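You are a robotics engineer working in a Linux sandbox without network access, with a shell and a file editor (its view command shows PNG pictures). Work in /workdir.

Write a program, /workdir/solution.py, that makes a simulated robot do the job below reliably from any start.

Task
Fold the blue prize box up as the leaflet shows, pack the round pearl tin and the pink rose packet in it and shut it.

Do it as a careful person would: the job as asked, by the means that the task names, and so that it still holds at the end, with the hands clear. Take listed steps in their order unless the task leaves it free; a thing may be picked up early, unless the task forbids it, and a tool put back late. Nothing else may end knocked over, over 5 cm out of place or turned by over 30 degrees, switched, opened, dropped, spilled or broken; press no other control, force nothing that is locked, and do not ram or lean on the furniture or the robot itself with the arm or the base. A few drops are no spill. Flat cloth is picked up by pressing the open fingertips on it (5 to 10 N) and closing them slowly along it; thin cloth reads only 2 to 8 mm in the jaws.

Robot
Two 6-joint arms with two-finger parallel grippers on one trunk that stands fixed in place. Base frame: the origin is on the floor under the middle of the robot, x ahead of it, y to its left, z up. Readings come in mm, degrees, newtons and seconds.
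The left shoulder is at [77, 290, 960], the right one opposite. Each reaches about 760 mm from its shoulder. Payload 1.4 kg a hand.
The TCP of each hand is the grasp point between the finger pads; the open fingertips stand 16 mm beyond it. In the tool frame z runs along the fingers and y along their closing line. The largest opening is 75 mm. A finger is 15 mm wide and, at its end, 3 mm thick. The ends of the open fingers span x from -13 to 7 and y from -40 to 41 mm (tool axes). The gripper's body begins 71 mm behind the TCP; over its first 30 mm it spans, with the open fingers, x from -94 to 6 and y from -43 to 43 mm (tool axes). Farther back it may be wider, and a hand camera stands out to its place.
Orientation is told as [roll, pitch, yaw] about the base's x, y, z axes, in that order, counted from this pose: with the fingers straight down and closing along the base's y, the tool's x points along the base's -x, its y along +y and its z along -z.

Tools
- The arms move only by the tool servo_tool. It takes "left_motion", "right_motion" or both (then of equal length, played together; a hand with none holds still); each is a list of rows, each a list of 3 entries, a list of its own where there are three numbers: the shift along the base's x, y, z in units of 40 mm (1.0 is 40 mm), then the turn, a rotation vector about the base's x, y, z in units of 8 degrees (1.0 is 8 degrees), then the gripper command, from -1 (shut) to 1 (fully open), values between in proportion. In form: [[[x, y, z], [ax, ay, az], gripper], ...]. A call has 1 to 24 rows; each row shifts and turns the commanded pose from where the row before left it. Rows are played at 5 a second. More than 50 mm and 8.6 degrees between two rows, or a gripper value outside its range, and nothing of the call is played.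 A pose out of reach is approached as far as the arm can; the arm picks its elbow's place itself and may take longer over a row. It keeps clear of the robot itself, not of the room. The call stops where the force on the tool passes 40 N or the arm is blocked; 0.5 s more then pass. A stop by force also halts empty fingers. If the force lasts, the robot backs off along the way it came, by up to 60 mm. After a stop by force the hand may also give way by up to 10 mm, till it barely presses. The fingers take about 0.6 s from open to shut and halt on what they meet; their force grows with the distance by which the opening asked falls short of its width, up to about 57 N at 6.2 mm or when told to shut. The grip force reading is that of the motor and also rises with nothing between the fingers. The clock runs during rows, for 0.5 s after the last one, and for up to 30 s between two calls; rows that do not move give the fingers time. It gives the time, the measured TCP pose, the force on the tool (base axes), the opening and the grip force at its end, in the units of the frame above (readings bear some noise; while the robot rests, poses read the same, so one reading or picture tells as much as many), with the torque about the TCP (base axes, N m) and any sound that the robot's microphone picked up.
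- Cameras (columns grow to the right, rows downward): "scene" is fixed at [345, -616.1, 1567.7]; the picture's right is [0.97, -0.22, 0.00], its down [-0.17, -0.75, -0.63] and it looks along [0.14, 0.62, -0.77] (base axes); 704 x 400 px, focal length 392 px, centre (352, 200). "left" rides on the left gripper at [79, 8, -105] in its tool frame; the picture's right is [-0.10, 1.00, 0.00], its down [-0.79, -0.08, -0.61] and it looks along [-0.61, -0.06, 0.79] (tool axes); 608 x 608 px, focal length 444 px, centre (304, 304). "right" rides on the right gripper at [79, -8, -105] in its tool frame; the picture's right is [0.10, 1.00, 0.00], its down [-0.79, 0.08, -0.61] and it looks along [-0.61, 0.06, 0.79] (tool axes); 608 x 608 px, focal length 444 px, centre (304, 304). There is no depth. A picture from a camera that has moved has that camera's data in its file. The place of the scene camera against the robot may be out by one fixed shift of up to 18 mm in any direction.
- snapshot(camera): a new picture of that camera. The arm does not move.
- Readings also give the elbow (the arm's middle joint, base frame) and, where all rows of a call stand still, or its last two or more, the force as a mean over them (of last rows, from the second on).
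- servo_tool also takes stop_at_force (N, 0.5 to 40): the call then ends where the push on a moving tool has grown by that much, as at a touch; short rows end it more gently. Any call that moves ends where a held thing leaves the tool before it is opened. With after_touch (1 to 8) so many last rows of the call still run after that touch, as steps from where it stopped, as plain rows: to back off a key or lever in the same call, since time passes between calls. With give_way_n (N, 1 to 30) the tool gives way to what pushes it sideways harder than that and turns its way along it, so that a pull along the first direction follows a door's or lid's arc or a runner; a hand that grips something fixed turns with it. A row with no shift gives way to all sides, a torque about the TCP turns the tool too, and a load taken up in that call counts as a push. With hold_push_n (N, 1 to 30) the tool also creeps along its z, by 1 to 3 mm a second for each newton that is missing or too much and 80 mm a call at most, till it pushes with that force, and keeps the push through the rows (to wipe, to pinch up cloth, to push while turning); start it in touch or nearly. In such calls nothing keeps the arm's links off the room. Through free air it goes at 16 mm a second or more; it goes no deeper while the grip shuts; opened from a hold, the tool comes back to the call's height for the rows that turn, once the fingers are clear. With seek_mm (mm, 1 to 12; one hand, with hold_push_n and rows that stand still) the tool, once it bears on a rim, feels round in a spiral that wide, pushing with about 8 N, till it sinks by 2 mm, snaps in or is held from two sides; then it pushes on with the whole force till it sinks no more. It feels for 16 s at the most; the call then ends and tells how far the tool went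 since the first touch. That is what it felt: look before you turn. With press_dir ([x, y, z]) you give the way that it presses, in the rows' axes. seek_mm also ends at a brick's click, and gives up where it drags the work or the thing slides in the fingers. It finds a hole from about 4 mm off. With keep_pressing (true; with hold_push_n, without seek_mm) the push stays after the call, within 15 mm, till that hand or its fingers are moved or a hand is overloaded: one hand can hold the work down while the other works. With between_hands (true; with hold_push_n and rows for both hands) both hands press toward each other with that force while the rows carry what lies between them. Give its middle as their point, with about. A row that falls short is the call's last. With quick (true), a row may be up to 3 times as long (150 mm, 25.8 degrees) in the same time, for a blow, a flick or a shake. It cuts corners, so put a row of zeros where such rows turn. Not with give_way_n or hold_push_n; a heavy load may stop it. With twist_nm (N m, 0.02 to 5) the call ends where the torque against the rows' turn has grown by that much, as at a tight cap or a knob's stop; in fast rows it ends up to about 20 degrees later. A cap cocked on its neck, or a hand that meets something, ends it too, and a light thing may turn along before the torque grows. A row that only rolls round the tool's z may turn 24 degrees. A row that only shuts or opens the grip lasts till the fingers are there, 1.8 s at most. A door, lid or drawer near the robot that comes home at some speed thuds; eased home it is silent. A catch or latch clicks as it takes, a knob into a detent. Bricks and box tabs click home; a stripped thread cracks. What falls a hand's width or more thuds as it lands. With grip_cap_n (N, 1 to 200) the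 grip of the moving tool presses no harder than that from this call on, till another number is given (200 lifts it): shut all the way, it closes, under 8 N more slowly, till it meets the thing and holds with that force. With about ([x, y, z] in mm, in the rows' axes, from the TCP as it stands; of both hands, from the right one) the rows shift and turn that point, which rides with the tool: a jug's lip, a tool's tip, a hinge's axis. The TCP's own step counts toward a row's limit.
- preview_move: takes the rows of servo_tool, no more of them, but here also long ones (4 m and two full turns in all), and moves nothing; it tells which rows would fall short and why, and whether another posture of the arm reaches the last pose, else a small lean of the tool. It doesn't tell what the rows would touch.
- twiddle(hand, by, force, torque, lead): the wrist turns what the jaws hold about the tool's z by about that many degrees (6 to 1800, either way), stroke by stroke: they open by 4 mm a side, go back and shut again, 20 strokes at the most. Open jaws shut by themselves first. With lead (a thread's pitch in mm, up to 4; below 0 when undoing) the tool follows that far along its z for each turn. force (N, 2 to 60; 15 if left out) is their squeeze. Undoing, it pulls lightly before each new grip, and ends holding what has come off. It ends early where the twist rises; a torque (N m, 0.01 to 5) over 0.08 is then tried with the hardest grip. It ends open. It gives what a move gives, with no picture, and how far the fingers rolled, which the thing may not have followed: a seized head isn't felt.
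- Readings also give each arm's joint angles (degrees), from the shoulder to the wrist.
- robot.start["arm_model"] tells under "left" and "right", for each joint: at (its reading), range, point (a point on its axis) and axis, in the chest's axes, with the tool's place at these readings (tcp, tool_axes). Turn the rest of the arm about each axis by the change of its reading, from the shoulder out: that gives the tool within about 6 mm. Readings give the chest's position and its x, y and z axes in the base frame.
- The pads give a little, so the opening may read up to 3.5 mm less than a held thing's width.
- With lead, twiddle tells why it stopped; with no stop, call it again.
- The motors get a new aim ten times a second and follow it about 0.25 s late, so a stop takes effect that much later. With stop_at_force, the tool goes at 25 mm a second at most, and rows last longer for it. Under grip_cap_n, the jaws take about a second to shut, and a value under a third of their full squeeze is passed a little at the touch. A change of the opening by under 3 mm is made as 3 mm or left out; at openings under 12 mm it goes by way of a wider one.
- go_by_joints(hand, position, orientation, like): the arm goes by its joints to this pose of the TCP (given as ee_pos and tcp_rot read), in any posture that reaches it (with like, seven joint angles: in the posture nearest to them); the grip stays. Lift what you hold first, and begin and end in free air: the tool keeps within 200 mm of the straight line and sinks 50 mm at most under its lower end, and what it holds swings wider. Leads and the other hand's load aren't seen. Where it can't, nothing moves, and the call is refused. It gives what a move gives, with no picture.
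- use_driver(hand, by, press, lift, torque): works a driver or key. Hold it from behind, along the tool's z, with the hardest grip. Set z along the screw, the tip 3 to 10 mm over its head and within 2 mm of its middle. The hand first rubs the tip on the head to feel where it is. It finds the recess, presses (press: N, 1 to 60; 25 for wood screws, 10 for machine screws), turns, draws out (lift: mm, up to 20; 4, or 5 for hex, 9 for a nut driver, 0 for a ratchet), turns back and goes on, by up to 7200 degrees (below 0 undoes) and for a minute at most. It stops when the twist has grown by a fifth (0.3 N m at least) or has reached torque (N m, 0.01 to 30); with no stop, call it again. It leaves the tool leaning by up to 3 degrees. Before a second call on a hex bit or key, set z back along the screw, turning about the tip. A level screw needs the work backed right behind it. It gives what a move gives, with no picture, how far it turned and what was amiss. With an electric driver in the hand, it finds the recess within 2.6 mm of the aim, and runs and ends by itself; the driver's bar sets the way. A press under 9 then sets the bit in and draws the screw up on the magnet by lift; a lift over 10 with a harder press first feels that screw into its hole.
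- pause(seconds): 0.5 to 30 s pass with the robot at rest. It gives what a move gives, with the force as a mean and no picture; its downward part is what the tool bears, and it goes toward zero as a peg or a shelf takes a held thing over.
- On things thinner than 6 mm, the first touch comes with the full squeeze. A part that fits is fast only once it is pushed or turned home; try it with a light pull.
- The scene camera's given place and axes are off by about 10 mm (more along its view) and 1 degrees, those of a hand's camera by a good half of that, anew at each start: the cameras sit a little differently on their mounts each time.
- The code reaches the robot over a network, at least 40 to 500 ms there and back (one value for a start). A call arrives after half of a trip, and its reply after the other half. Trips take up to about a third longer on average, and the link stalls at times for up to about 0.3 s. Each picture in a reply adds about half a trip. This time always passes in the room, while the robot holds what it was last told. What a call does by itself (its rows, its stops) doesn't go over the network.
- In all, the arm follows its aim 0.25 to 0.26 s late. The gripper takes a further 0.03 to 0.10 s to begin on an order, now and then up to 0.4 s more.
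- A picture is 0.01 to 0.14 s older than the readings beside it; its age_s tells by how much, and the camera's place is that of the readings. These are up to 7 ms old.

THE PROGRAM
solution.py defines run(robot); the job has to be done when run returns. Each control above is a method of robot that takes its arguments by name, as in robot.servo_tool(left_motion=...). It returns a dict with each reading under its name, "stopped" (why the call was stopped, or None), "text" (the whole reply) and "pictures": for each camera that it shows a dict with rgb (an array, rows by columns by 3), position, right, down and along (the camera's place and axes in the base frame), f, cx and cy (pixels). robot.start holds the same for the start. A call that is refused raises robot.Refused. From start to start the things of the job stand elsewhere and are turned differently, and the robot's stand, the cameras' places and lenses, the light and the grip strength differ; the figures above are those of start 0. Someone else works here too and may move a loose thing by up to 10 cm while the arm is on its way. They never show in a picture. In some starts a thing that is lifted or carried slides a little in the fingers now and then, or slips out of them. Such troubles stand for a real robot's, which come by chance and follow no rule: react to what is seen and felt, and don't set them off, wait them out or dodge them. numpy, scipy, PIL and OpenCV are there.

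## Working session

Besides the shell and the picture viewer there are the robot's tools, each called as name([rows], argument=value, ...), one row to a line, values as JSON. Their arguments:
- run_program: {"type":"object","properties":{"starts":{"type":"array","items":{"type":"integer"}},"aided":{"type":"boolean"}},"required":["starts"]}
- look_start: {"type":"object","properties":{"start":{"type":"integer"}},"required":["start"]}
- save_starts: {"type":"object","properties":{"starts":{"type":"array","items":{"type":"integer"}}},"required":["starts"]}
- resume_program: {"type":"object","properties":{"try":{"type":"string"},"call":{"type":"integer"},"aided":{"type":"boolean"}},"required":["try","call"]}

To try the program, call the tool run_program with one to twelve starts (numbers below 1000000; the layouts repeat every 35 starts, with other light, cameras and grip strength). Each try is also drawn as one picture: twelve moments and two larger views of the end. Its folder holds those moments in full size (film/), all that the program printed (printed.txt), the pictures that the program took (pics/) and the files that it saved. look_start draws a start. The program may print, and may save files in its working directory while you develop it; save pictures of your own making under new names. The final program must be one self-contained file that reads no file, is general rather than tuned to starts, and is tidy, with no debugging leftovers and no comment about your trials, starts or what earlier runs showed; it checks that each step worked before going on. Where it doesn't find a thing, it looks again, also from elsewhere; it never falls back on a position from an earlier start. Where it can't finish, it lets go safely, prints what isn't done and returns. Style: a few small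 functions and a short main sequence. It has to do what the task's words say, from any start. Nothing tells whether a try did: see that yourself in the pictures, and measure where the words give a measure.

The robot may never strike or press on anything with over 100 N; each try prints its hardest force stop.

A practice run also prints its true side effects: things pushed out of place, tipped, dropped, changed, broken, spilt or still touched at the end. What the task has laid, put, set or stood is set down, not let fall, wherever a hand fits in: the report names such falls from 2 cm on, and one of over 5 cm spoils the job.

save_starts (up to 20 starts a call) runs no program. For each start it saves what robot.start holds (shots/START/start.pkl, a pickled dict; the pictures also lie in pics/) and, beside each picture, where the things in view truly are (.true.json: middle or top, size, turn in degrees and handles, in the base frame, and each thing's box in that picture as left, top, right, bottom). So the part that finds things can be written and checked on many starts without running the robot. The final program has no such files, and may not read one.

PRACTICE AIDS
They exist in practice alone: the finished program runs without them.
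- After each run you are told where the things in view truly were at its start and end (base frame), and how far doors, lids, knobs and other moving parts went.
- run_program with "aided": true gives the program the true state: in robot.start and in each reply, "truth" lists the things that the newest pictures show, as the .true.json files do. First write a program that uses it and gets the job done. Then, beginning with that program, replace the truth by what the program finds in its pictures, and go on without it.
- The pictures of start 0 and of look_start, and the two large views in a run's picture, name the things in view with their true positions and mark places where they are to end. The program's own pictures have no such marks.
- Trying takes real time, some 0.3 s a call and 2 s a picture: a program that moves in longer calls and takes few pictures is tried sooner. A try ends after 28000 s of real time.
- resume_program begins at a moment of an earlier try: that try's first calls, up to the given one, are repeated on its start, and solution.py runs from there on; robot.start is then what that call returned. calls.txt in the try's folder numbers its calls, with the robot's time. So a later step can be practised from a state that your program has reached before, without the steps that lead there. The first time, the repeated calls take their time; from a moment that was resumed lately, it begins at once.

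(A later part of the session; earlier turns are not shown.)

```bash
cd /workdir; ls -R runs/003_start0; cut -c1-400 runs/003_start0/printed.txt | head -70; tail -1 runs/003_start0/printed.txt | cut -c1-900; cat runs/003_start0/calls.txt | cut -c1-200
```

```text
runs/003_start0:
calls.txt
film
film.png
pics
printed.txt
solution.py

runs/003_start0/film:
00_0s.png
01_5s.png
02_5s.png
03_11s.png
04_11s.png
05_17s.png
06_17s.png
07_23s.png
08_23s.png
09_23s.png
10_23s.png
11_24s.png

runs/003_start0/pics:
000_left.json
000_left.png
000_right.json
000_right.png
000_scene.json
000_scene.png
003_right.json
003_right.png
006_right.json
006_right.png
009_right.json
009_right.png
015_right.json
015_right.png
017_right.json
017_right.png
020_right.json
020_right.png
021_scene.json
021_scene.png
/workdir/runs/003_start0
CMD left [330, 250, 1000] [0, 0, 0] real 0.843923807144165
time_s: 1.6
left_ee_pos: [328.9, 249.4, 998.9]
left_tcp_rot: [-0.1, 0.2, -0.1]
left_wrist_force: [-6.0, -0.4, -3.6]
left_moment: [0.02, -0.1, 0.06]
left_opening: 75.2
left_grasp_force: 0.0
left_joint angles: [9.2, 10.1, 0.0, 89.3, 80.8, 89.9, 9.1]
left_elbow: [126.0, 289.0, 1219.9]
right_ee_pos: [300.9, -146.0, 961.3]
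right_tcp_rot: [0.3, -0.1, -0.1]
right_wrist_force: [0.5, -0.3, -0.1]
right_moment: [0.01, -0.01, -0.01]
right_opening: 75.2
right_grasp_force: 0.0
right_joint angles: [28.3, 11.2, 0.0, 96.5, 72.1, 89.8, 28.4]
right_elbow: [122.9, -266.0, 1218.9]
left joints allow a turn about the tool's z of: [130.0, -110.0]
chest position: [0.1, 0.0, 960.0]
chest axes: [[1.0, 0.0, 0.0], [0.0, 1.0, 0.0], [0.0, 0.0, 1.0]]
dict_keys(['stopped', 'text', 'time_s', 'left_ee_pos', 'left_tcp_rot', 'left_wrist_force', 'left_moment', 'left_opening', 'left_grasp_force', 'left_joint angles', 'left_elbow', 'right_ee_pos', 'right_tcp_rot', 'right_wrist_force', 'right_moment', 'right_opening', 'right_grasp_force', 'right_joint angles', 'right_elbow', "left joints allow a turn about the tool's z of", 'chest position', 'chest axe
CMD right [400, -50, 960] [0, -20, 14] real 0.9042315483093262
time_s: 3.4
left_ee_pos: [329.3, 249.5, 998.9]
left_tcp_rot: [0.0, 0.1, 0.0]
left_wrist_force: [-0.4, -1.0, -0.5]
left_moment: [-0.03, -0.02, -0.04]
left_opening: 75.2
left_grasp_force: 0.0
left_joint angles: [9.2, 10.1, 0.0, 89.3, 80.7, 90.0, 9.2]
left_elbow: [125.1, 288.9, 1220.0]
right_ee_pos: [398.0, -51.9, 961.3]
right_tcp_rot: [0.2, -19.5, 13.5]
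right_wrist_force: [-7.9, -6.3, -4.3]
right_moment: [0.09, -0.06, -0.03]
right_opening: 75.2
right_grasp_force: 0.1
right_joint angles: [37.0, 24.8, 0.0, 78.2, 58.9, 97.4, 22.3]
right_elbow: [164.9, -221.0, 1200.1]
right joints allow a turn about the tool's z of: [90.0, -140.0]
chest position: [0.1, 0.0, 960.0]
chest axes: [[1.0, 0.0, 0.0], [0.0, 1.0, 0.0], [0.0, 0.0, 1.0]]
dict_keys(['stopped', 'text', 'time_s', 'left_ee_pos', 'left_tcp_rot', 'left_wrist_force', 'left_moment', 'left_opening', 'left_grasp_force', 'left_joint angles', 'left_elbow', 'right_ee_pos', 'right_tcp_rot', 'right_wrist_force', 'right_moment', 'right_opening', 'right_grasp_force', 'right_joint angles', 'right_elbow', "right joints allow a turn about the tool's z of", 'chest position', 'chest ax
taken dict_keys(['stopped', 'text', 'taken', 'truth', 'pictures'])
CMD right [520, -20, 930] [0, -20, 14] real 0.7970707416534424
time_s: 5.4
left_ee_pos: [329.3, 249.5, 999.0]
left_tcp_rot: [0.0, 0.1, 0.0]
left_wrist_force: [-0.4, -0.5, -0.6]
left_moment: [-0.01, -0.04, -0.02]
left_opening: 75.2
left_grasp_force: 0.1
left_joint angles: [9.2, 10.1, 0.0, 89.3, 80.7, 90.0, 9.2]
left_elbow: [125.1, 288.9, 1220.0]
right_ee_pos: [507.7, -23.8, 925.0]
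right_tcp_rot: [-0.6, -18.8, 14.1]
right_wrist_force: [0.5, 1.3, -0.7]
right_moment: [-0.04, 0.06, -0.04]
right_opening: 75.2
right_grasp_force: 0.0
right_joint angles: [32.3, 64.5, 0.0, 17.5, 80.2, 96.4, 17.3]
right_elbow: [278.0, -161.9, 1073.9]
right hand out of reach, approached as far as the arm can: row 5 (row 5: the arm can't take that pose from this posture; short by 10.0 mm and 0.0 degrees)
right joints allow a turn about the tool's z of: [10.0, 0.0]
chest position: [0.1, 0.0, 960.0]
chest axes: [[1.0, 0.0, 0.0], [0.0, 1.0, 0.0], [0.0, 0.0, 1.0]]
dict_keys(['stopped', 'text', 'time_s', 'left_ee_pos', 'left_tcp_rot', 'left_wrist_force', 'left_moment', 'left_opening', 'left_grasp_force', 'left_joint angles', 'left_elbow', 'right_ee_pos', 'right_tcp_rot', 'right_wrist_force', 'right_moment', 'right_opening', 'right_grasp_force', 'right_joint angles', 'right_elbow', 'right hand out of reach, approached as far as the arm can', "right joints all
CMD right [520, -20, 930] [0, -20, 14] real 0.6780731678009033
{'stopped': None, 'text': 'left hand would fall short: row 1 (row 1: joint 4 at its end (1 is at the shoulder); short by 363.0 mm and 0.0 degrees; no clear posture reaches the last pose from here)', 'left hand would fall short': 'row 1 (row 1: joint 4 at its end (1 is at the shoulder); short by 363.0 mm and 0.0 degrees; no clear posture reaches the last pose from here)', 'truth': [{'name': 'blue prize box', 'centre': [510.0, 30.0, 751.0], 'size': [183.0, 163.0, 3.0], 'yaw': -166.0, 'tilt': 0, 'foot_top_z': [750.0, 753.0]}, {'name': 'round pearl tin', 'centre': [532.0, 319.0, 760.0], 'size': [50.0, 50.0, 20.0], 'yaw': -54.0, 'tilt': 0, 'foot_top_z': [750.0, 769.0]}, {'name': 'blue prize box inside', 'top': [511.0, 28.0, 753.0], 'size': [156.0, 126.0], 'yaw': -166.0},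 {'name': 'pink rose packet', 'centre': [463.0, -365.0, 760.0], 'size': [90.0, 45.0, 20.0], 'yaw': -173.0, 'tilt': 0, 'foot_
1 1.6 s servo_tool
2 3.4 s servo_tool
3 3.6 s snapshot
4 5.4 s servo_tool
5 5.6 s snapshot
6 7.0 s servo_tool
7 8.0 s servo_tool
8 8.1 s snapshot
9 11.1 s servo_tool
10 14.8 s servo_tool
11 17.0 s servo_tool
12 17.2 s snapshot
13 20.6 s servo_tool
14 20.9 s snapshot
15 22.6 s servo_tool
16 22.8 s snapshot
17 23.1 s snapshot
18 23.4 s preview_move
```

View /workdir/runs/003_start0/film.png

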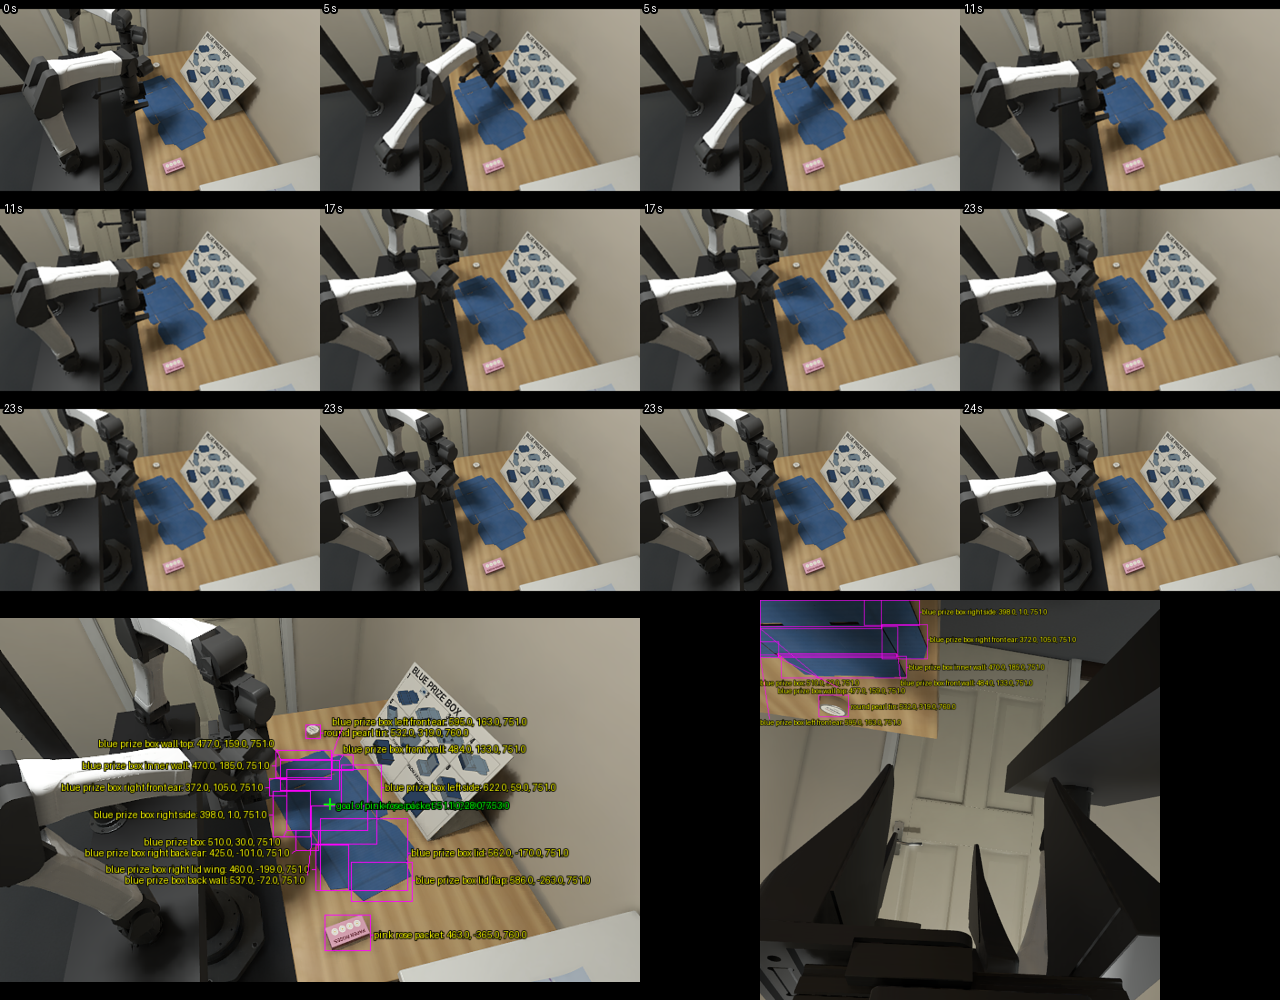

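```bash
cd /workdir; cat > dev/mont.py <<'EOF'
import sys,glob
from PIL import Image,ImageDraw
# usage: mont.py out cols scale files...
out,cols,sc=sys.argv[1],int(sys.argv[2]),float(sys.argv[3]); fs=sys.argv[4:]
ims=[Image.open(f).convert('RGB') for f in fs]
ims=[im.rotate(180) if im.size==(608,608) else im for im in ims]
ims=[im.resize((int(im.width*sc),int(im.height*sc)),Image.LANCZOS) for im in ims]
w=max(i.width for i in ims);h=max(i.height for i in ims)
M=Image.new('RGB',(w*cols,h*((len(ims)+cols-1)//cols)))
for k,(im,f) in enumerate(zip(ims,fs)):
    ImageDraw.Draw(im).text((3,3),f.split('/')[-1],fill=(255,255,0)); M.paste(im,(k%cols*w,k//cols*h))
M.save(out)
EOF
python3 dev/mont.py pics/a.png 3 1 runs/003_start0/pics/0{03,06,09,15,17,20}_right.png
```

```text
(no output)
```

View /workdir/pics/a.png

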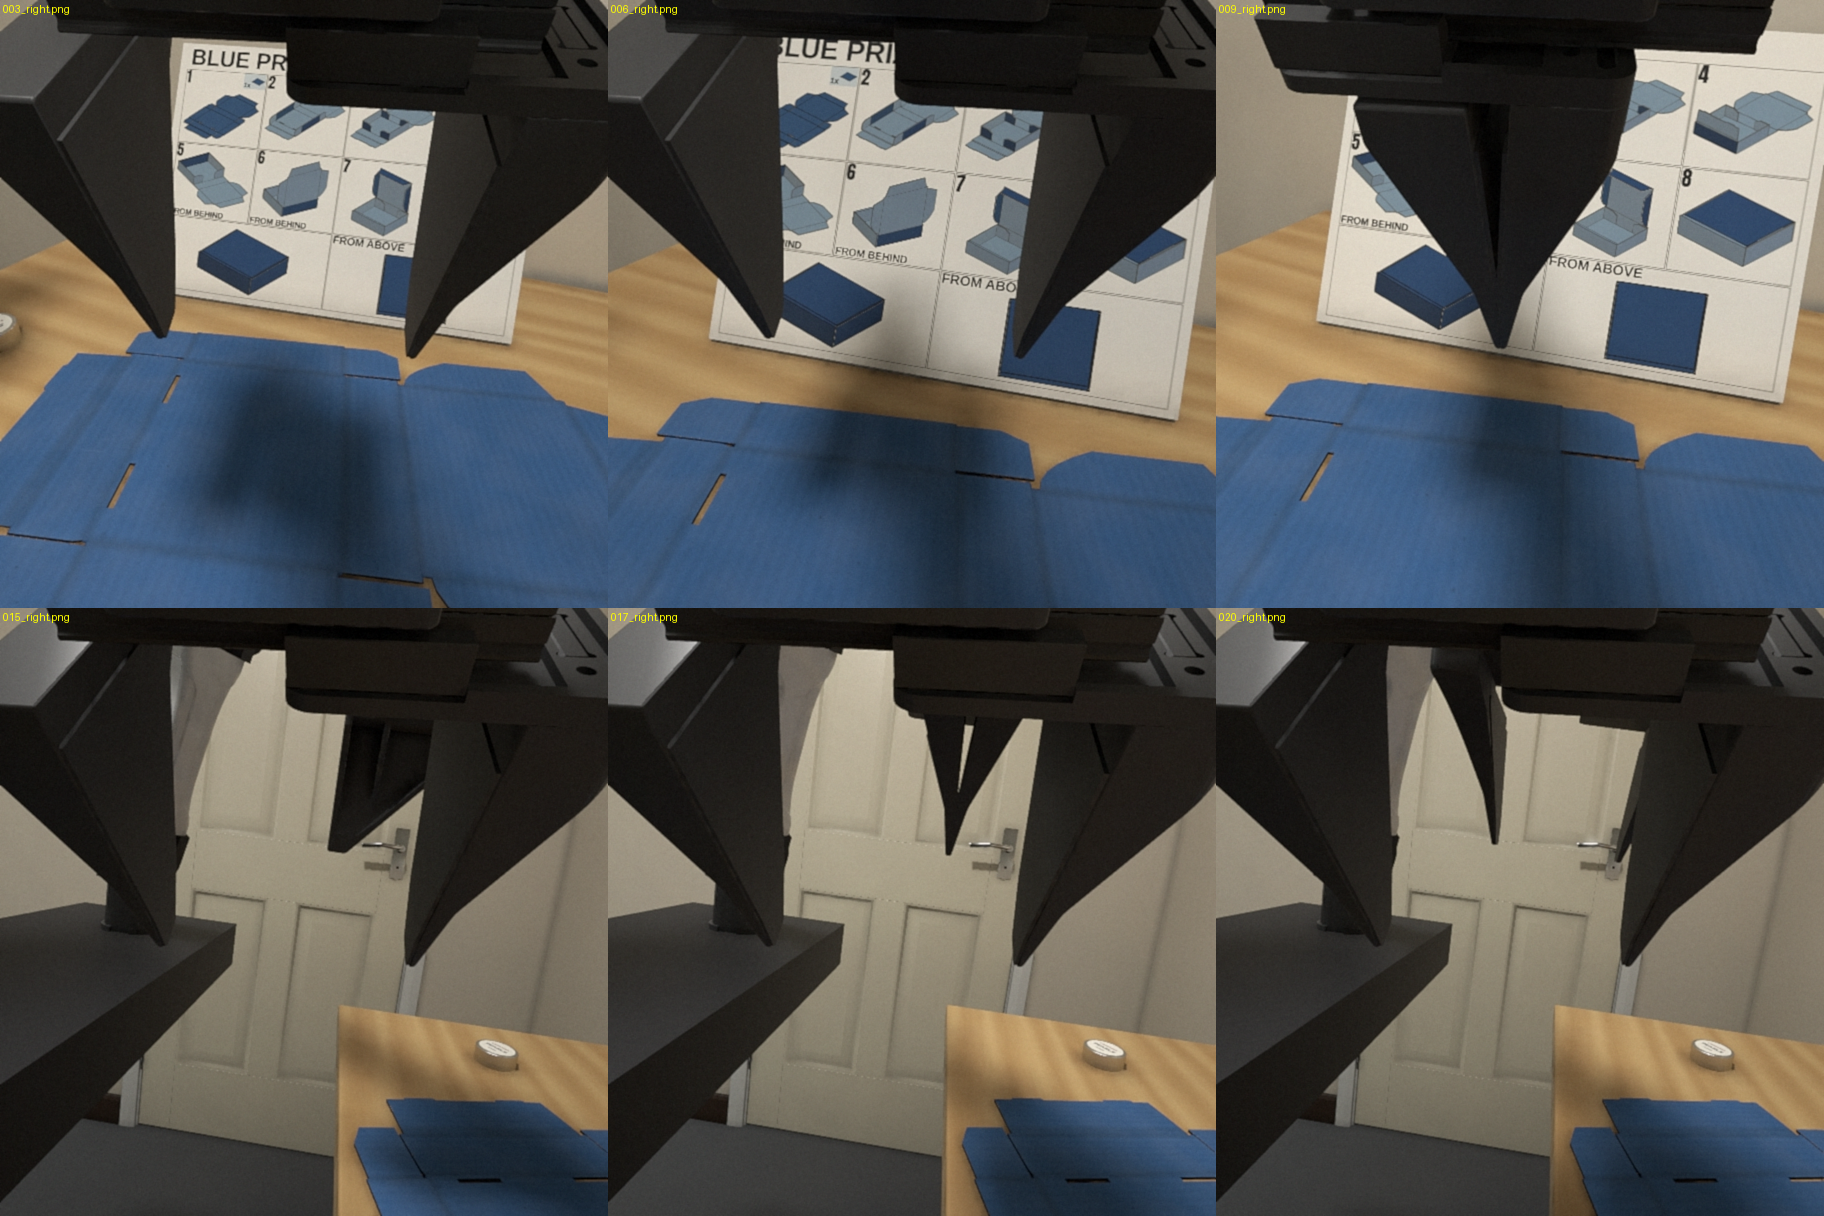

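```bash
cd /workdir; cat > dev/geo.py <<'EOF'
import json,pickle,numpy as np,cv2
from collections import defaultdict
A=defaultdict(list); P={}
for i in range(35):
    th={}
    for c in ['scene','left','right']:
        for t in json.load(open(f'shots/{i}/pics/000_{c}.true.json'))['things']: th[t['name']]=t
    b=th['blue prize box']; c=np.array(b['centre']); 
    if 'blue prize box lid flap' in th and 'blue prize box inner wall' in th:
        d=np.array(th['blue prize box lid flap']['handles'][0])-th['blue prize box inner wall']['handles'][0]
        a=np.arctan2(d[1],d[0])-np.pi/2
    else: a=np.radians(b['yaw'])
    R=np.array([[np.cos(a),-np.sin(a),0],[np.sin(a),np.cos(a),0],[0,0,1]])
    P[i]=(c,a)
    for n,t in th.items():
        if 'pivot' in t:
            A[n,'pivot'].append(R.T@(t['pivot']-c)); A[n,'centre'].append(R.T@(t['centre']-c))
            if 'handles' in t: A[n,'h'].append(R.T@(t['handles'][0]-c))
for k in sorted(A): print(k[0][15:],k[1],np.mean(A[k],0).round(1))
pickle.dump(P,open('dev/poses.pkl','wb'))
def rect(i,cam,s=3):
    p=pickle.load(open(f'shots/{i}/start.pkl','rb'))['pictures'][cam]; c,a=P[i]
    Y,X=np.meshgrid(np.arange(-210,350,1/s),np.arange(-160,160,1/s))
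    W=np.stack([c[0]+X*np.cos(a)-Y*np.sin(a),c[1]+X*np.sin(a)+Y*np.cos(a),753+0*X],-1)-p['position']
    z=W@p['along'];u=W@p['right']/z*p['f']+p['cx']-.5;v=W@p['down']/z*p['f']+p['cy']-.5
    im=cv2.remap(p['rgb'],u.astype('f4'),v.astype('f4'),cv2.INTER_CUBIC)
    return im
cv2.imwrite('pics/a.png',rect(7,'scene',2)[...,::-1])
EOF
python3 dev/geo.py; python3 dev/mont.py pics/b.png 5 0.55 $(for i in $(seq 12 34); do echo shots/$i/pics/000_scene.png; done)
```

```text
back wall centre [ -0.  105.9   0. ]
back wall pivot [-0.  81.7  0. ]
front wall centre [-1.000e-01 -1.057e+02  0.000e+00]
front wall pivot [ -0.1 -81.5   0. ]
inner wall centre [  -0.2 -160.2   -0. ]
inner wall h [  -0.2 -175.7   -0. ]
inner wall pivot [-1.000e-01 -1.364e+02  0.000e+00]
left back ear centre [-115.5  105.2    0. ]
left back ear h [-105.9  125.9    0. ]
left back ear pivot [-116.3   78.3    0. ]
left front ear centre [-115.7 -107.2    0. ]
left front ear h [-105.9 -130.1    0. ]
left front ear pivot [-116.3  -77.9    0. ]
left lid wing centre [-105.4  209.5   -0. ]
left lid wing h [-119.   220.4   -0. ]
left lid wing pivot [-87.1 206.4  -0. ]
left side centre [-115.8    0.2    0. ]
left side pivot [-91.6   0.    0. ]
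lid centre [-2.000e-01  2.064e+02  0.000e+00]
lid pivot [ -0.2 129.8   0. ]
lid flap centre [-2.000e-01  3.023e+02  0.000e+00]
lid flap h [-2.000e-01  3.146e+02  0.000e+00]
lid flap pivot [-2.000e-01  2.827e+02  0.000e+00]
right back ear centre [115.4 105.3   0. ]
right back ear h [111.2 125.8   0. ]
right back ear pivot [116.3  78.2   0. ]
right front ear centre [ 115.4 -107.4    0. ]
right front ear h [ 111.1 -130.2    0. ]
right front ear pivot [116.1 -78.1   0. ]
right lid wing centre [105.4 209.4   0. ]
right lid wing h [119.  220.5   0. ]
right lid wing pivot [ 86.9 206.5   0. ]
right side centre [1.155e+02 1.000e-01 0.000e+00]
right side pivot [91.4  0.1  0. ]
wall top centre [-1.000e-01 -1.331e+02  0.000e+00]
wall top pivot [  -0.2 -129.5    0. ]
```

View /workdir/pics/a.png

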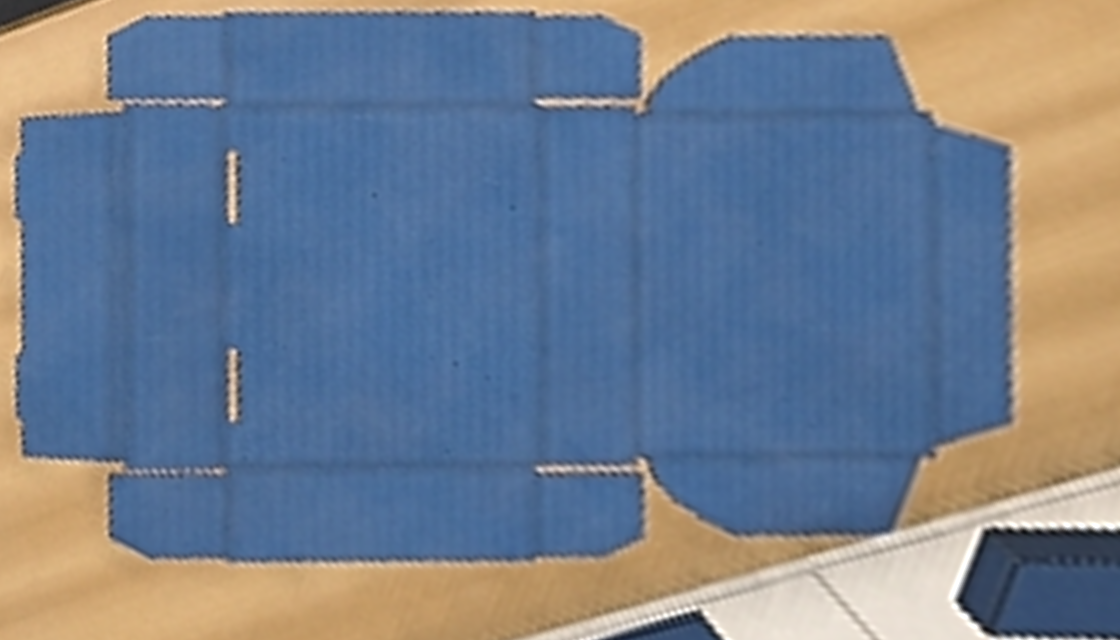

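View /workdir/pics/b.png

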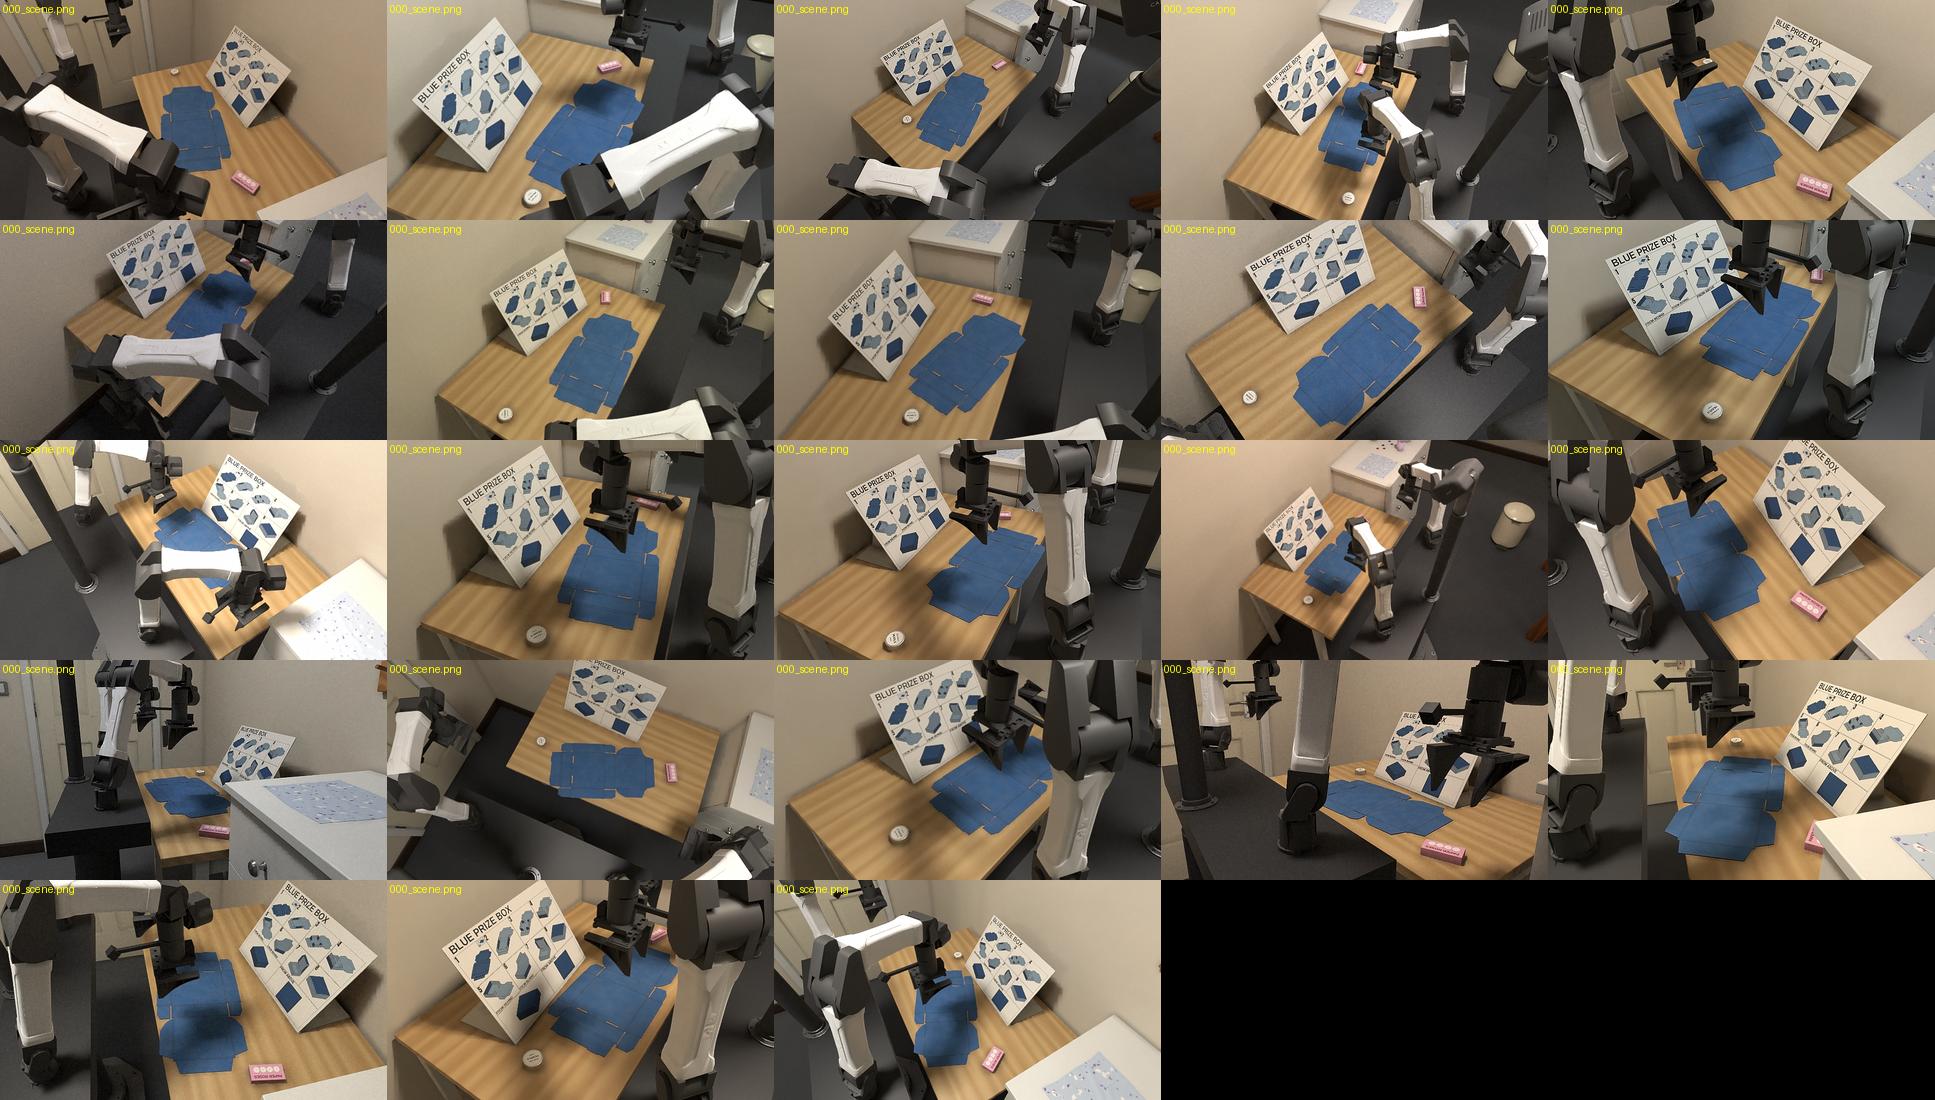

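```bash
cd /workdir; grep -E "^CMD|ee_pos|tcp_rot|reach|short" runs/003_start0/printed.txt | grep -v dict_keys | cut -c1-200 | head -56 | paste - - - - - | cut -c1-260; python3 -c "
import pickle
for i in range(0,35,3):
    s=pickle.load(open(f'shots/{i}/start.pkl','rb')); print(i,s['left_ee_pos'],s['left_tcp_rot'],s['right_ee_pos'],s['right_tcp_rot'],s['left_opening'])
"
```

```text
CMD left [330, 250, 1000] [0, 0, 0] real 0.843923807144165	left_ee_pos: [328.9, 249.4, 998.9]	left_tcp_rot: [-0.1, 0.2, -0.1]	right_ee_pos: [300.9, -146.0, 961.3]	right_tcp_rot: [0.3, -0.1, -0.1]
CMD right [400, -50, 960] [0, -20, 14] real 0.9042315483093262	left_ee_pos: [329.3, 249.5, 998.9]	left_tcp_rot: [0.0, 0.1, 0.0]	right_ee_pos: [398.0, -51.9, 961.3]	right_tcp_rot: [0.2, -19.5, 13.5]
CMD right [520, -20, 930] [0, -20, 14] real 0.7970707416534424	left_ee_pos: [329.3, 249.5, 999.0]	left_tcp_rot: [0.0, 0.1, 0.0]	right_ee_pos: [507.7, -23.8, 925.0]	right_tcp_rot: [-0.6, -18.8, 14.1]
right hand out of reach, approached as far as the arm can: row 5 (row 5: the arm can't take that pose from this posture; short by 10.0 mm and 0.0 degrees)	CMD right [520, -20, 930] [0, -20, 14] real 0.6780731678009033	left_ee_pos: [329.3, 249.5, 999.0]	left_tc
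right_tcp_rot: [0.0, -20.2, 14.0]	CMD right [520, -20, 930] [0, -20, 14] real 0.42609429359436035	left_ee_pos: [329.4, 249.5, 999.0]	left_tcp_rot: [0.0, 0.1, 0.0]	right_ee_pos: [510.6, -22.3, 930.7]
right_tcp_rot: [0.0, -20.0, 14.0]	CMD right [300, -200, 960] [0, 0, 0] real 1.3565621376037598	left_ee_pos: [329.4, 249.6, 999.0]	left_tcp_rot: [0.0, 0.1, 0.0]	right_ee_pos: [293.3, -201.4, 960.7]
right_tcp_rot: [-0.2, -0.3, -0.1]	CMD right [300, -100, 960] [0, -45, 90] real 1.8409185409545898	left_ee_pos: [329.5, 249.6, 999.0]	left_tcp_rot: [0.0, 0.1, 0.0]	right_ee_pos: [291.0, -102.8, 961.9]
right_tcp_rot: [0.0, -45.0, 90.0]	CMD left [300, 50, 1000] [0, 0, 0] real 1.0375044345855713	left_ee_pos: [299.3, 50.1, 1000.2]	left_tcp_rot: [-0.3, 0.0, 0.1]	right_ee_pos: [290.8, -102.7, 961.9]
right_tcp_rot: [0.0, -45.0, 89.9]	CMD left [300, 50, 1000] [0, 0, -90] real 1.4979808330535889	left_ee_pos: [301.3, 49.6, 998.7]	left_tcp_rot: [-0.2, 0.1, -89.5]	right_ee_pos: [290.8, -102.7, 961.9]
right_tcp_rot: [0.0, -45.0, 89.9]	CMD left [300, 50, 1000] [0, 0, -90] real 0.7895550727844238	left_ee_pos: [300.2, 49.7, 999.5]	left_tcp_rot: [-0.1, 0.2, -89.8]	right_ee_pos: [290.8, -102.7, 961.8]
right_tcp_rot: [0.0, -45.0, 89.9]	{'stopped': None, 'text': 'left hand would fall short: row 1 (row 1: joint 4 at its end (1 is at the shoulder); short by 363.0 mm and 0.0 degrees; no clear posture reaches the last pose from here)', '			
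0 [306.4, 131.9, 961.8] [-0.5, -0.1, -0.1] [300.8, -146.0, 961.3] [0.3, -0.1, -0.1] 75.2
3 [304.4, 135.2, 988.4] [-0.4, 0.1, -0.2] [304.5, -137.4, 962.7] [0.5, -0.2, -0.1] 74.9
6 [251.2, 476.6, 999.7] [0.9, 0.1, 0.0] [322.7, -86.7, 961.5] [0.2, -0.2, 0.1] 74.9
9 [264.1, 461.3, 961.2] [0.8, 0.2, 0.1] [314.5, -110.1, 962.6] [0.4, 0.0, 0.1] 74.9
12 [281.9, 433.3, 959.9] [1.0, 0.1, 0.1] [236.2, -491.5, 962.0] [0.0, 0.6, -0.1] 75.2
15 [270.7, 43.5, 961.9] [-0.5, -0.3, 0.0] [334.1, -213.0, 961.3] [0.0, -0.3, -0.1] 75.0
18 [264.7, 456.1, 960.9] [0.3, 0.4, 0.0] [255.7, -469.5, 990.0] [-1.0, 0.6, -0.1] 74.9
21 [297.5, 153.0, 993.2] [-0.4, -0.2, 0.0] [259.1, -464.6, 960.6] [-0.9, 0.5, -0.2] 75.1
24 [320.6, 99.5, 962.4] [0.3, -0.3, 0.1] [243.9, -487.7, 961.8] [-0.5, 0.1, -0.1] 75.0
27 [230.6, 497.0, 985.4] [1.4, 0.2, 0.1] [270.4, -56.1, 992.3] [0.8, -1.1, -0.1] 75.0
30 [261.8, 468.2, 1007.5] [1.3, 0.1, 0.2] [260.6, -460.6, 961.1] [-0.7, 0.8, 0.0] 74.9
33 [255.3, 101.6, 1007.7] [0.0, -0.4, 0.0] [348.0, -187.0, 962.2] [0.4, -0.2, 0.0] 74.9
```

```bash
cd /workdir; cat > dev/lib.py <<'EOF'
import numpy as np, pickle, time, cv2
from scipy.spatial.transform import Rotation as Rot
R0=np.diag([-1.,1,-1])
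def rmat(rpy): return Rot.from_euler('xyz',rpy,degrees=True).as_matrix()@R0
def rpy(R): return Rot.from_matrix(R@R0.T).as_euler('xyz',degrees=True)
def rv(v): return Rot.from_rotvec(np.array(v,float),degrees=True).as_matrix()
def lg(R): return Rot.from_matrix(R).as_rotvec(degrees=True)
def unit(v): v=np.array(v,float); return v/np.linalg.norm(v)
A=lambda *a: np.array(a,float)
SG={'left':1,'right':-1}
def ik(h,p,R):
    s=SG[h]; W=p-44*R[:,0]-166.5*R[:,2]-A(60,300*s,960)
    a=np.arctan2(W[1],W[0]); e=A(np.cos(a),np.sin(a),0); n=A(-e[1],e[0],0)
    z=R[:,2]; d=unit(z-(z@n)*n); J=W-74*d
    r,hh=J@e-20,J[2]; L=np.hypot(r,hh); l1,l2=264,252.24
    c=(L*L-l1*l1-l2*l2)/(2*l1*l2)
    el=np.arccos(np.clip(c,-1,1))
    q2=np.arctan2(r,hh)-np.arctan2(l2*np.sin(el),l1+l2*np.cos(el))
    q3=el+np.arctan2(60,245)
    q4=(np.arctan2(d@e,d[2])%(2*np.pi))-q2-q3
    q5=np.arcsin(z@n)
    a5=np.cross(d,n)
    q6=np.arctan2(np.cross(a5,-R[:,0])@-z,a5@-R[:,0])
    q=np.degrees([-s*a,q2,q3,q4,np.pi/2+s*q5,s*q6])
    return q,516.2-L
LO=A(-148,-88,2,-88,2,-118);HI=A(173,118,175,88,178,118)
def margin(h,p,R):
    q,m=ik(h,p,R); return min(m-3,np.min(q-LO),np.min(HI-q))
def fk(model,q7):
    p=np.array(model['tcp']);R=np.array(model['tool_axes']).T
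    for j in range(6,-1,-1):
        if j==2: continue
        Q=rv(unit(model['axis'][j])*(q7[j]-model['at'][j])); c=np.array(model['point'][j])
        p=c+Q@(p-c);R=Q@R
    return p+A(0,0,960),R
LOG=None
def log(*a):
    global LOG
    if LOG is None: LOG=open('log.txt','w')
    print(*[np.round(x,1) if isinstance(x,(np.ndarray,float)) else x for x in a],file=LOG,flush=True)
np.set_printoptions(suppress=True,linewidth=200)
SHORT={'right front ear':'RFE','right back ear':'RBE','right side':'RS','right lid wing':'RW','inner wall':'IW','wall top':'WT','front wall':'FW','back wall':'BW','lid':'LID','lid flap':'LF','left front ear':'LFE','left back ear':'LBE','left side':'LS','left lid wing':'LW'}
class Bot:
    def __init__(s,robot):
        s.r=robot; s.last=robot.start; s.n=0; s.rec=[]
        s.cmd={h:s.meas(h) for h in SG}; s.g={h:float(np.clip(s.last[h+'_opening']/37.5-1,-1,1)) for h in SG}
        for h in SG:
            if s.last[h+'_opening']<4: s.g[h]=-1
        s.T={}; s.note(robot.start)
    def note(s,r):
        for t in r.get('truth',[]): s.T[t['name']]=t
        s.seen={t['name'] for t in r.get('truth',[])}
    def meas(s,h): return np.array(s.last[h+'_ee_pos']),rmat(s.last[h+'_tcp_rot'])
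    def box(s):
        b=s.T['blue prize box']; c=np.array(b['centre']); c[2]=750
        return c,rv([0,0,b['yaw']])
    def ang(s): return {v:s.T['blue prize box '+k]['now'] for k,v in SHORT.items() if 'blue prize box '+k in s.seen}
    def state(s,tag=''):
        b=s.T['blue prize box']
        log('#',s.n,tag,'box',b['centre'],b['yaw'],b['tilt'],{k:v for k,v in s.ang().items() if abs(v)>0.5},'unseen',[v for k,v in SHORT.items() if 'blue prize box '+k not in s.seen])
    def go(s,step=25,astep=7,still=0,**kw):
        """left=/right= list of (p,R,g) waypoints"""
        paths={h:kw.pop(h) for h in SG if h in kw}
        paths={h:[w] if isinstance(w,tuple) else w for h,w in paths.items()}
        rows={h:[] for h in paths}; cur=dict(s.cmd)
        for k in range(len(next(iter(paths.values())))):
            D={}
            for h in paths:
                p,R,g=paths[h][k]; p=cur[h][0] if p is None else np.array(p,float); R=cur[h][1] if R is None else R
                if g is not None: s.g[h]=g
                D[h]=(p-cur[h][0],lg(R@cur[h][1].T)); cur[h]=(p,R)
            n=int(max(1,max(np.ceil(max(np.linalg.norm(d)/step,np.linalg.norm(w)/astep)) for d,w in D.values())))
            for h,(d,w) in D.items(): rows[h]+=[[(d/n/40).tolist(),(w/n/8).tolist(),float(s.g[h])]]*n
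        for h in rows: rows[h]+=[[[0,0,0],[0,0,0],float(s.g[h])]]*still
        N=len(next(iter(rows.values())))
        for i in range(0,N,24):
            r=s.r.servo_tool(**{h+'_motion':rows[h][i:i+24] for h in rows},**kw); s.n+=1
            s.last=r; s.note(r)
            extra=[l for l in r['text'].split('\n') if not any(l.startswith(x) for x in('time_s','left_','right_','chest','left joints','right joints'))]
            if extra or r['stopped']: log('   !',s.n,r['stopped'],extra)
            if r['stopped'] or any('out of reach' in l for l in extra):
                for h in rows: s.cmd[h]=s.meas(h)
                return r
        s.cmd=cur
        return r
    def show(s,h,tag=''):
        c,B=s.box(); p,R=s.meas(h)
        log('  ',s.n,tag,h,'tip(box)',B.T@(p+R@TIP-c),'m-c',B.T@(p-s.cmd[h][0]),'F',B.T@np.array(s.last[h+'_wrist_force']),'open',s.last[h+'_opening'])
    def snap(s,cam,tag=''):
        r=s.r.snapshot(camera=cam); s.n+=1; s.note(r); pic=r['pictures'][cam]
        s.rec.append(dict(cam=cam,tag=tag,n=s.n,pic=pic,read={k:v for k,v in s.last.items() if k not in('pictures','text','truth')},truth=dict(s.T)))
        pickle.dump(s.rec,open('rec.pkl','wb'))
        return pic
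TIP=A(0,0,16)
EOF
python3 - <<'EOF'
import sys; sys.path.insert(0,'/workdir/dev')
from lib import *
for i in (0,6,12):
    s=pickle.load(open(f'/workdir/shots/{i}/start.pkl','rb'))
    for h in SG:
        print(ik(h,np.array(s[h+'_ee_pos']),rmat(s[h+'_tcp_rot']))[0].round(1),s[h+'_joint angles'])
        q=[10,40,0,60,30,120,-50]; p,R=fk(s['arm_model'][h],q); print('   ',ik(h,p,R)[0].round(1))
EOF
cat > solution.py <<'EOF'
import sys; sys.path.insert(0,'/workdir/dev')
from lib import *
def run(robot):
    b=Bot(robot); c,B=b.box(); rng=np.random.default_rng(0)
    b.go(left=(A(260,400,980),rmat([0,0,0]),-1),right=(A(260,-400,980),rmat([0,0,0]),-1))
    b.snap('scene')
    for h in SG:
        k=0
        while k<22:
            tgt=c+B@A(rng.uniform(-120,120),rng.uniform(-170,280) if h=='right' else rng.uniform(-180,120),0)
            R=rv([rng.uniform(-30,30),rng.uniform(-35,20),0])@rmat([0,0,rng.uniform(-130,130)])
            p=tgt+A(0,0,rng.uniform(50,170))
            look=R@A(-.61,0,.79)
            if margin(h,p,R)<6 or look[2]>-0.6: continue
            cam=p+R@A(79,0,-105); hit=B.T@(cam+look*(750-cam[2])/look[2]-c)
            if abs(hit[0])>200 or not -230<hit[1]<350: continue
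            p0,Q=b.cmd[h]
            mid=[(A(p0[0]*.5+150,p0[1],920),rmat([0,-10,-SG[h]*25]),-1),(p,R,-1)]
            b.go(**{h:mid},still=5,step=35); b.snap(h); k+=1
        b.go(**{h:(A(260,400*SG[h],980),rmat([0,0,0]),-1)})
EOF
```

```text
[29.9 13.7 93.3 72.7 89.6 29.8] [29.9, 13.6, 0.0, 93.4, 72.7, 89.6, 29.8]
    [ 10.  40.  60.  30. 120. -50.]
[28.3 11.2 96.5 72.1 89.8 28.4] [28.3, 11.2, 0.0, 96.5, 72.1, 89.8, 28.4]
    [ 10.   39.9  60.1  30.  120.  -50. ]
[-36.5   4.5  95.5  79.6  90.8 -36.5] [-36.5, 4.5, 0.0, 95.5, 79.5, 90.8, -36.4]
    [ 10.   40.   60.1  30.  120.  -50. ]
[34.8 22.3 81.9 75.5 89.9 34.7] [34.8, 22.4, 0.0, 81.9, 75.5, 90.0, 34.7]
    [ 10.  40.  60.  30. 120. -50.]
[-26.1   5.4 103.5  70.8  90.9 -26. ] [-26.2, 5.4, 0.0, 103.6, 70.7, 91.0, -26.0]
    [ 10.   40.   60.1  30.  120.  -50. ]
[-40.8   4.9 103.7  71.9  90.4 -40.7] [-40.7, 4.9, 0.0, 103.8, 71.8, 90.4, -40.7]
    [ 10.   40.   60.1  30.  120.  -50. ]
```

run_program(starts=[33], aided=true)

```text
start 33: the program ran to its end; ended at 287 s after 107 calls; force stops 0; side effects: none; picture: runs/004_start33/film.png
truly, at the start (base frame, mm): blue prize box middle [353.0, 15.0, 751.0], turned -180.0 degrees; round pearl tin middle [407.0, 306.0, 760.0], turned 57.0 degrees; blue prize box inside top [354.0, 13.0, 753.0], turned -180.0 degrees; pink rose packet middle [373.0, -380.0, 760.0], turned 72.0 degrees; blue prize box lid middle [355.0, -191.0, 751.0], turned to 0.0 degrees (shut 90.0, open 0.0); blue prize box lid flap middle [356.0, -287.0, 751.0], turned to 0.0 degrees (shut 90.0, open 0.0); blue prize box right lid wing middle [250.0, -195.0, 751.0], turned to 0.0 degrees (shut 90.0, open 0.0); blue prize box back wall middle [354.0, -91.0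, 751.0], turned to -0.0 degrees (shut 90.0, open 0.0); blue prize box left lid wing middle [461.0, -194.0, 751.0], turned to 0.0 degrees (shut 90.0, open 0.0); blue prize box right front ear middle [237.0, 121.0, 751.0], turned to -0.0 degrees (shut 90.0, open 0.0); blue prize box right back ear middle [239.0, -91.0, 751.0], turned to 0.0 degrees (shut 90.0, open 0.0); blue prize box left back ear middle [470.0, -89.0, 751.0], turned to 0.0 degrees (shut 90.0, open 0.0); blue prize box right side middle [238.0, 14.0, 751.0], turned to 0.0 degrees (shut 90.0, open 0.0); blue prize box front wall middle [353.0, 121.0, 751.0], turned to -0.0 degrees (shut 90.0, open 0.0); blue prize box wall top middle [352.0, 148.0, 751.0], turned to -0.0 degrees (shut 90.0, open 0.0); blue prize box inner wall middle [352.0, 175.0, 751.0], turned to 0.0 degrees (shut 90.0, open 0.0)
truly, at the end (base frame, mm): blue prize box middle [353.0, 15.0, 751.0], turned -180.0 degrees; round pearl tin middle [407.0, 306.0, 760.0], turned 57.0 degrees; blue prize box inside top [354.0, 13.0, 753.0], turned -180.0 degrees; pink rose packet middle [373.0, -380.0, 760.0], turned 72.0 degrees; blue prize box lid flap middle [356.0, -287.0, 751.0], turned to 0.0 degrees (shut 90.0, open 0.0); blue prize box right lid wing middle [250.0, -195.0, 751.0], turned to 0.0 degrees (shut 90.0, open 0.0); blue prize box lid middle [355.0, -191.0, 751.0], turned to 0.0 degrees (shut 90.0, open 0.0); blue prize box inner wall middle [352.0, 175.0, 751.0], turned to 0.0 degrees (shut 90.0, open 0.0); blue prize box wall top middle [352.0, 148.0, 751.0], turned to -0.0 degrees (shut 90.0, open 0.0); blue prize box right front ear middle [237.0, 121.0, 751.0], turned to -0.0 degrees (shut 90.0, open 0.0); blue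 prize box left lid wing middle [461.0, -194.0, 751.0], turned to 0.0 degrees (shut 90.0, open 0.0); blue prize box front wall middle [353.0, 121.0, 751.0], turned to -0.0 degrees (shut 90.0, open 0.0); blue prize box right back ear middle [239.0, -91.0, 751.0], turned to 0.0 degrees (shut 90.0, open 0.0); cotton craft rag middle [528.0, -672.0, 951.0], its own corners [[642.0, -562.0, 951.0], [424.0, -556.0, 951.0], [418.0, -776.0, 951.0], [635.0, -782.0, 951.0]], 100% lying open; blue prize box back wall middle [354.0, -91.0, 751.0], turned to -0.0 degrees (shut 90.0, open 0.0); blue prize box left front ear middle [468.0, 123.0, 751.0], turned to -0.0 degrees (shut 90.0, open 0.0)
truly, parts that move: blue prize box lid turns from 90 (shut) to 0 (open) degrees: 0 at the start, 0 to 0 on the way, 0 at the end; blue prize box lid flap turns from 90 (shut) to 0 (open) degrees: 0 at the start, 0 to 0 on the way, 0 at the end; blue prize box right lid wing turns from 90 (shut) to 0 (open) degrees: 0 at the start, 0 to 0 on the way, 0 at the end; blue prize box back wall turns from 90 (shut) to 0 (open) degrees: -0 at the start, -0 to -0 on the way, -0 at the end; blue prize box left lid wing turns from 90 (shut) to 0 (open) degrees: 0 at the start, 0 to 0 on the way, 0 at the end; blue prize box right front ear turns from 90 (shut) to 0 (open) degrees: -0 at the start, -0 to -0 on the way, -0 at the end; blue prize box right back ear turns from 90 (shut) to 0 (open) degrees: 0 at the start, 0 to 0 on the way, 0 at the end; blue prize box left back ear turns from 90 (shut) to 0 (open) degrees: 0 at the start, 0 to 0 on the way, 0 at the end
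```

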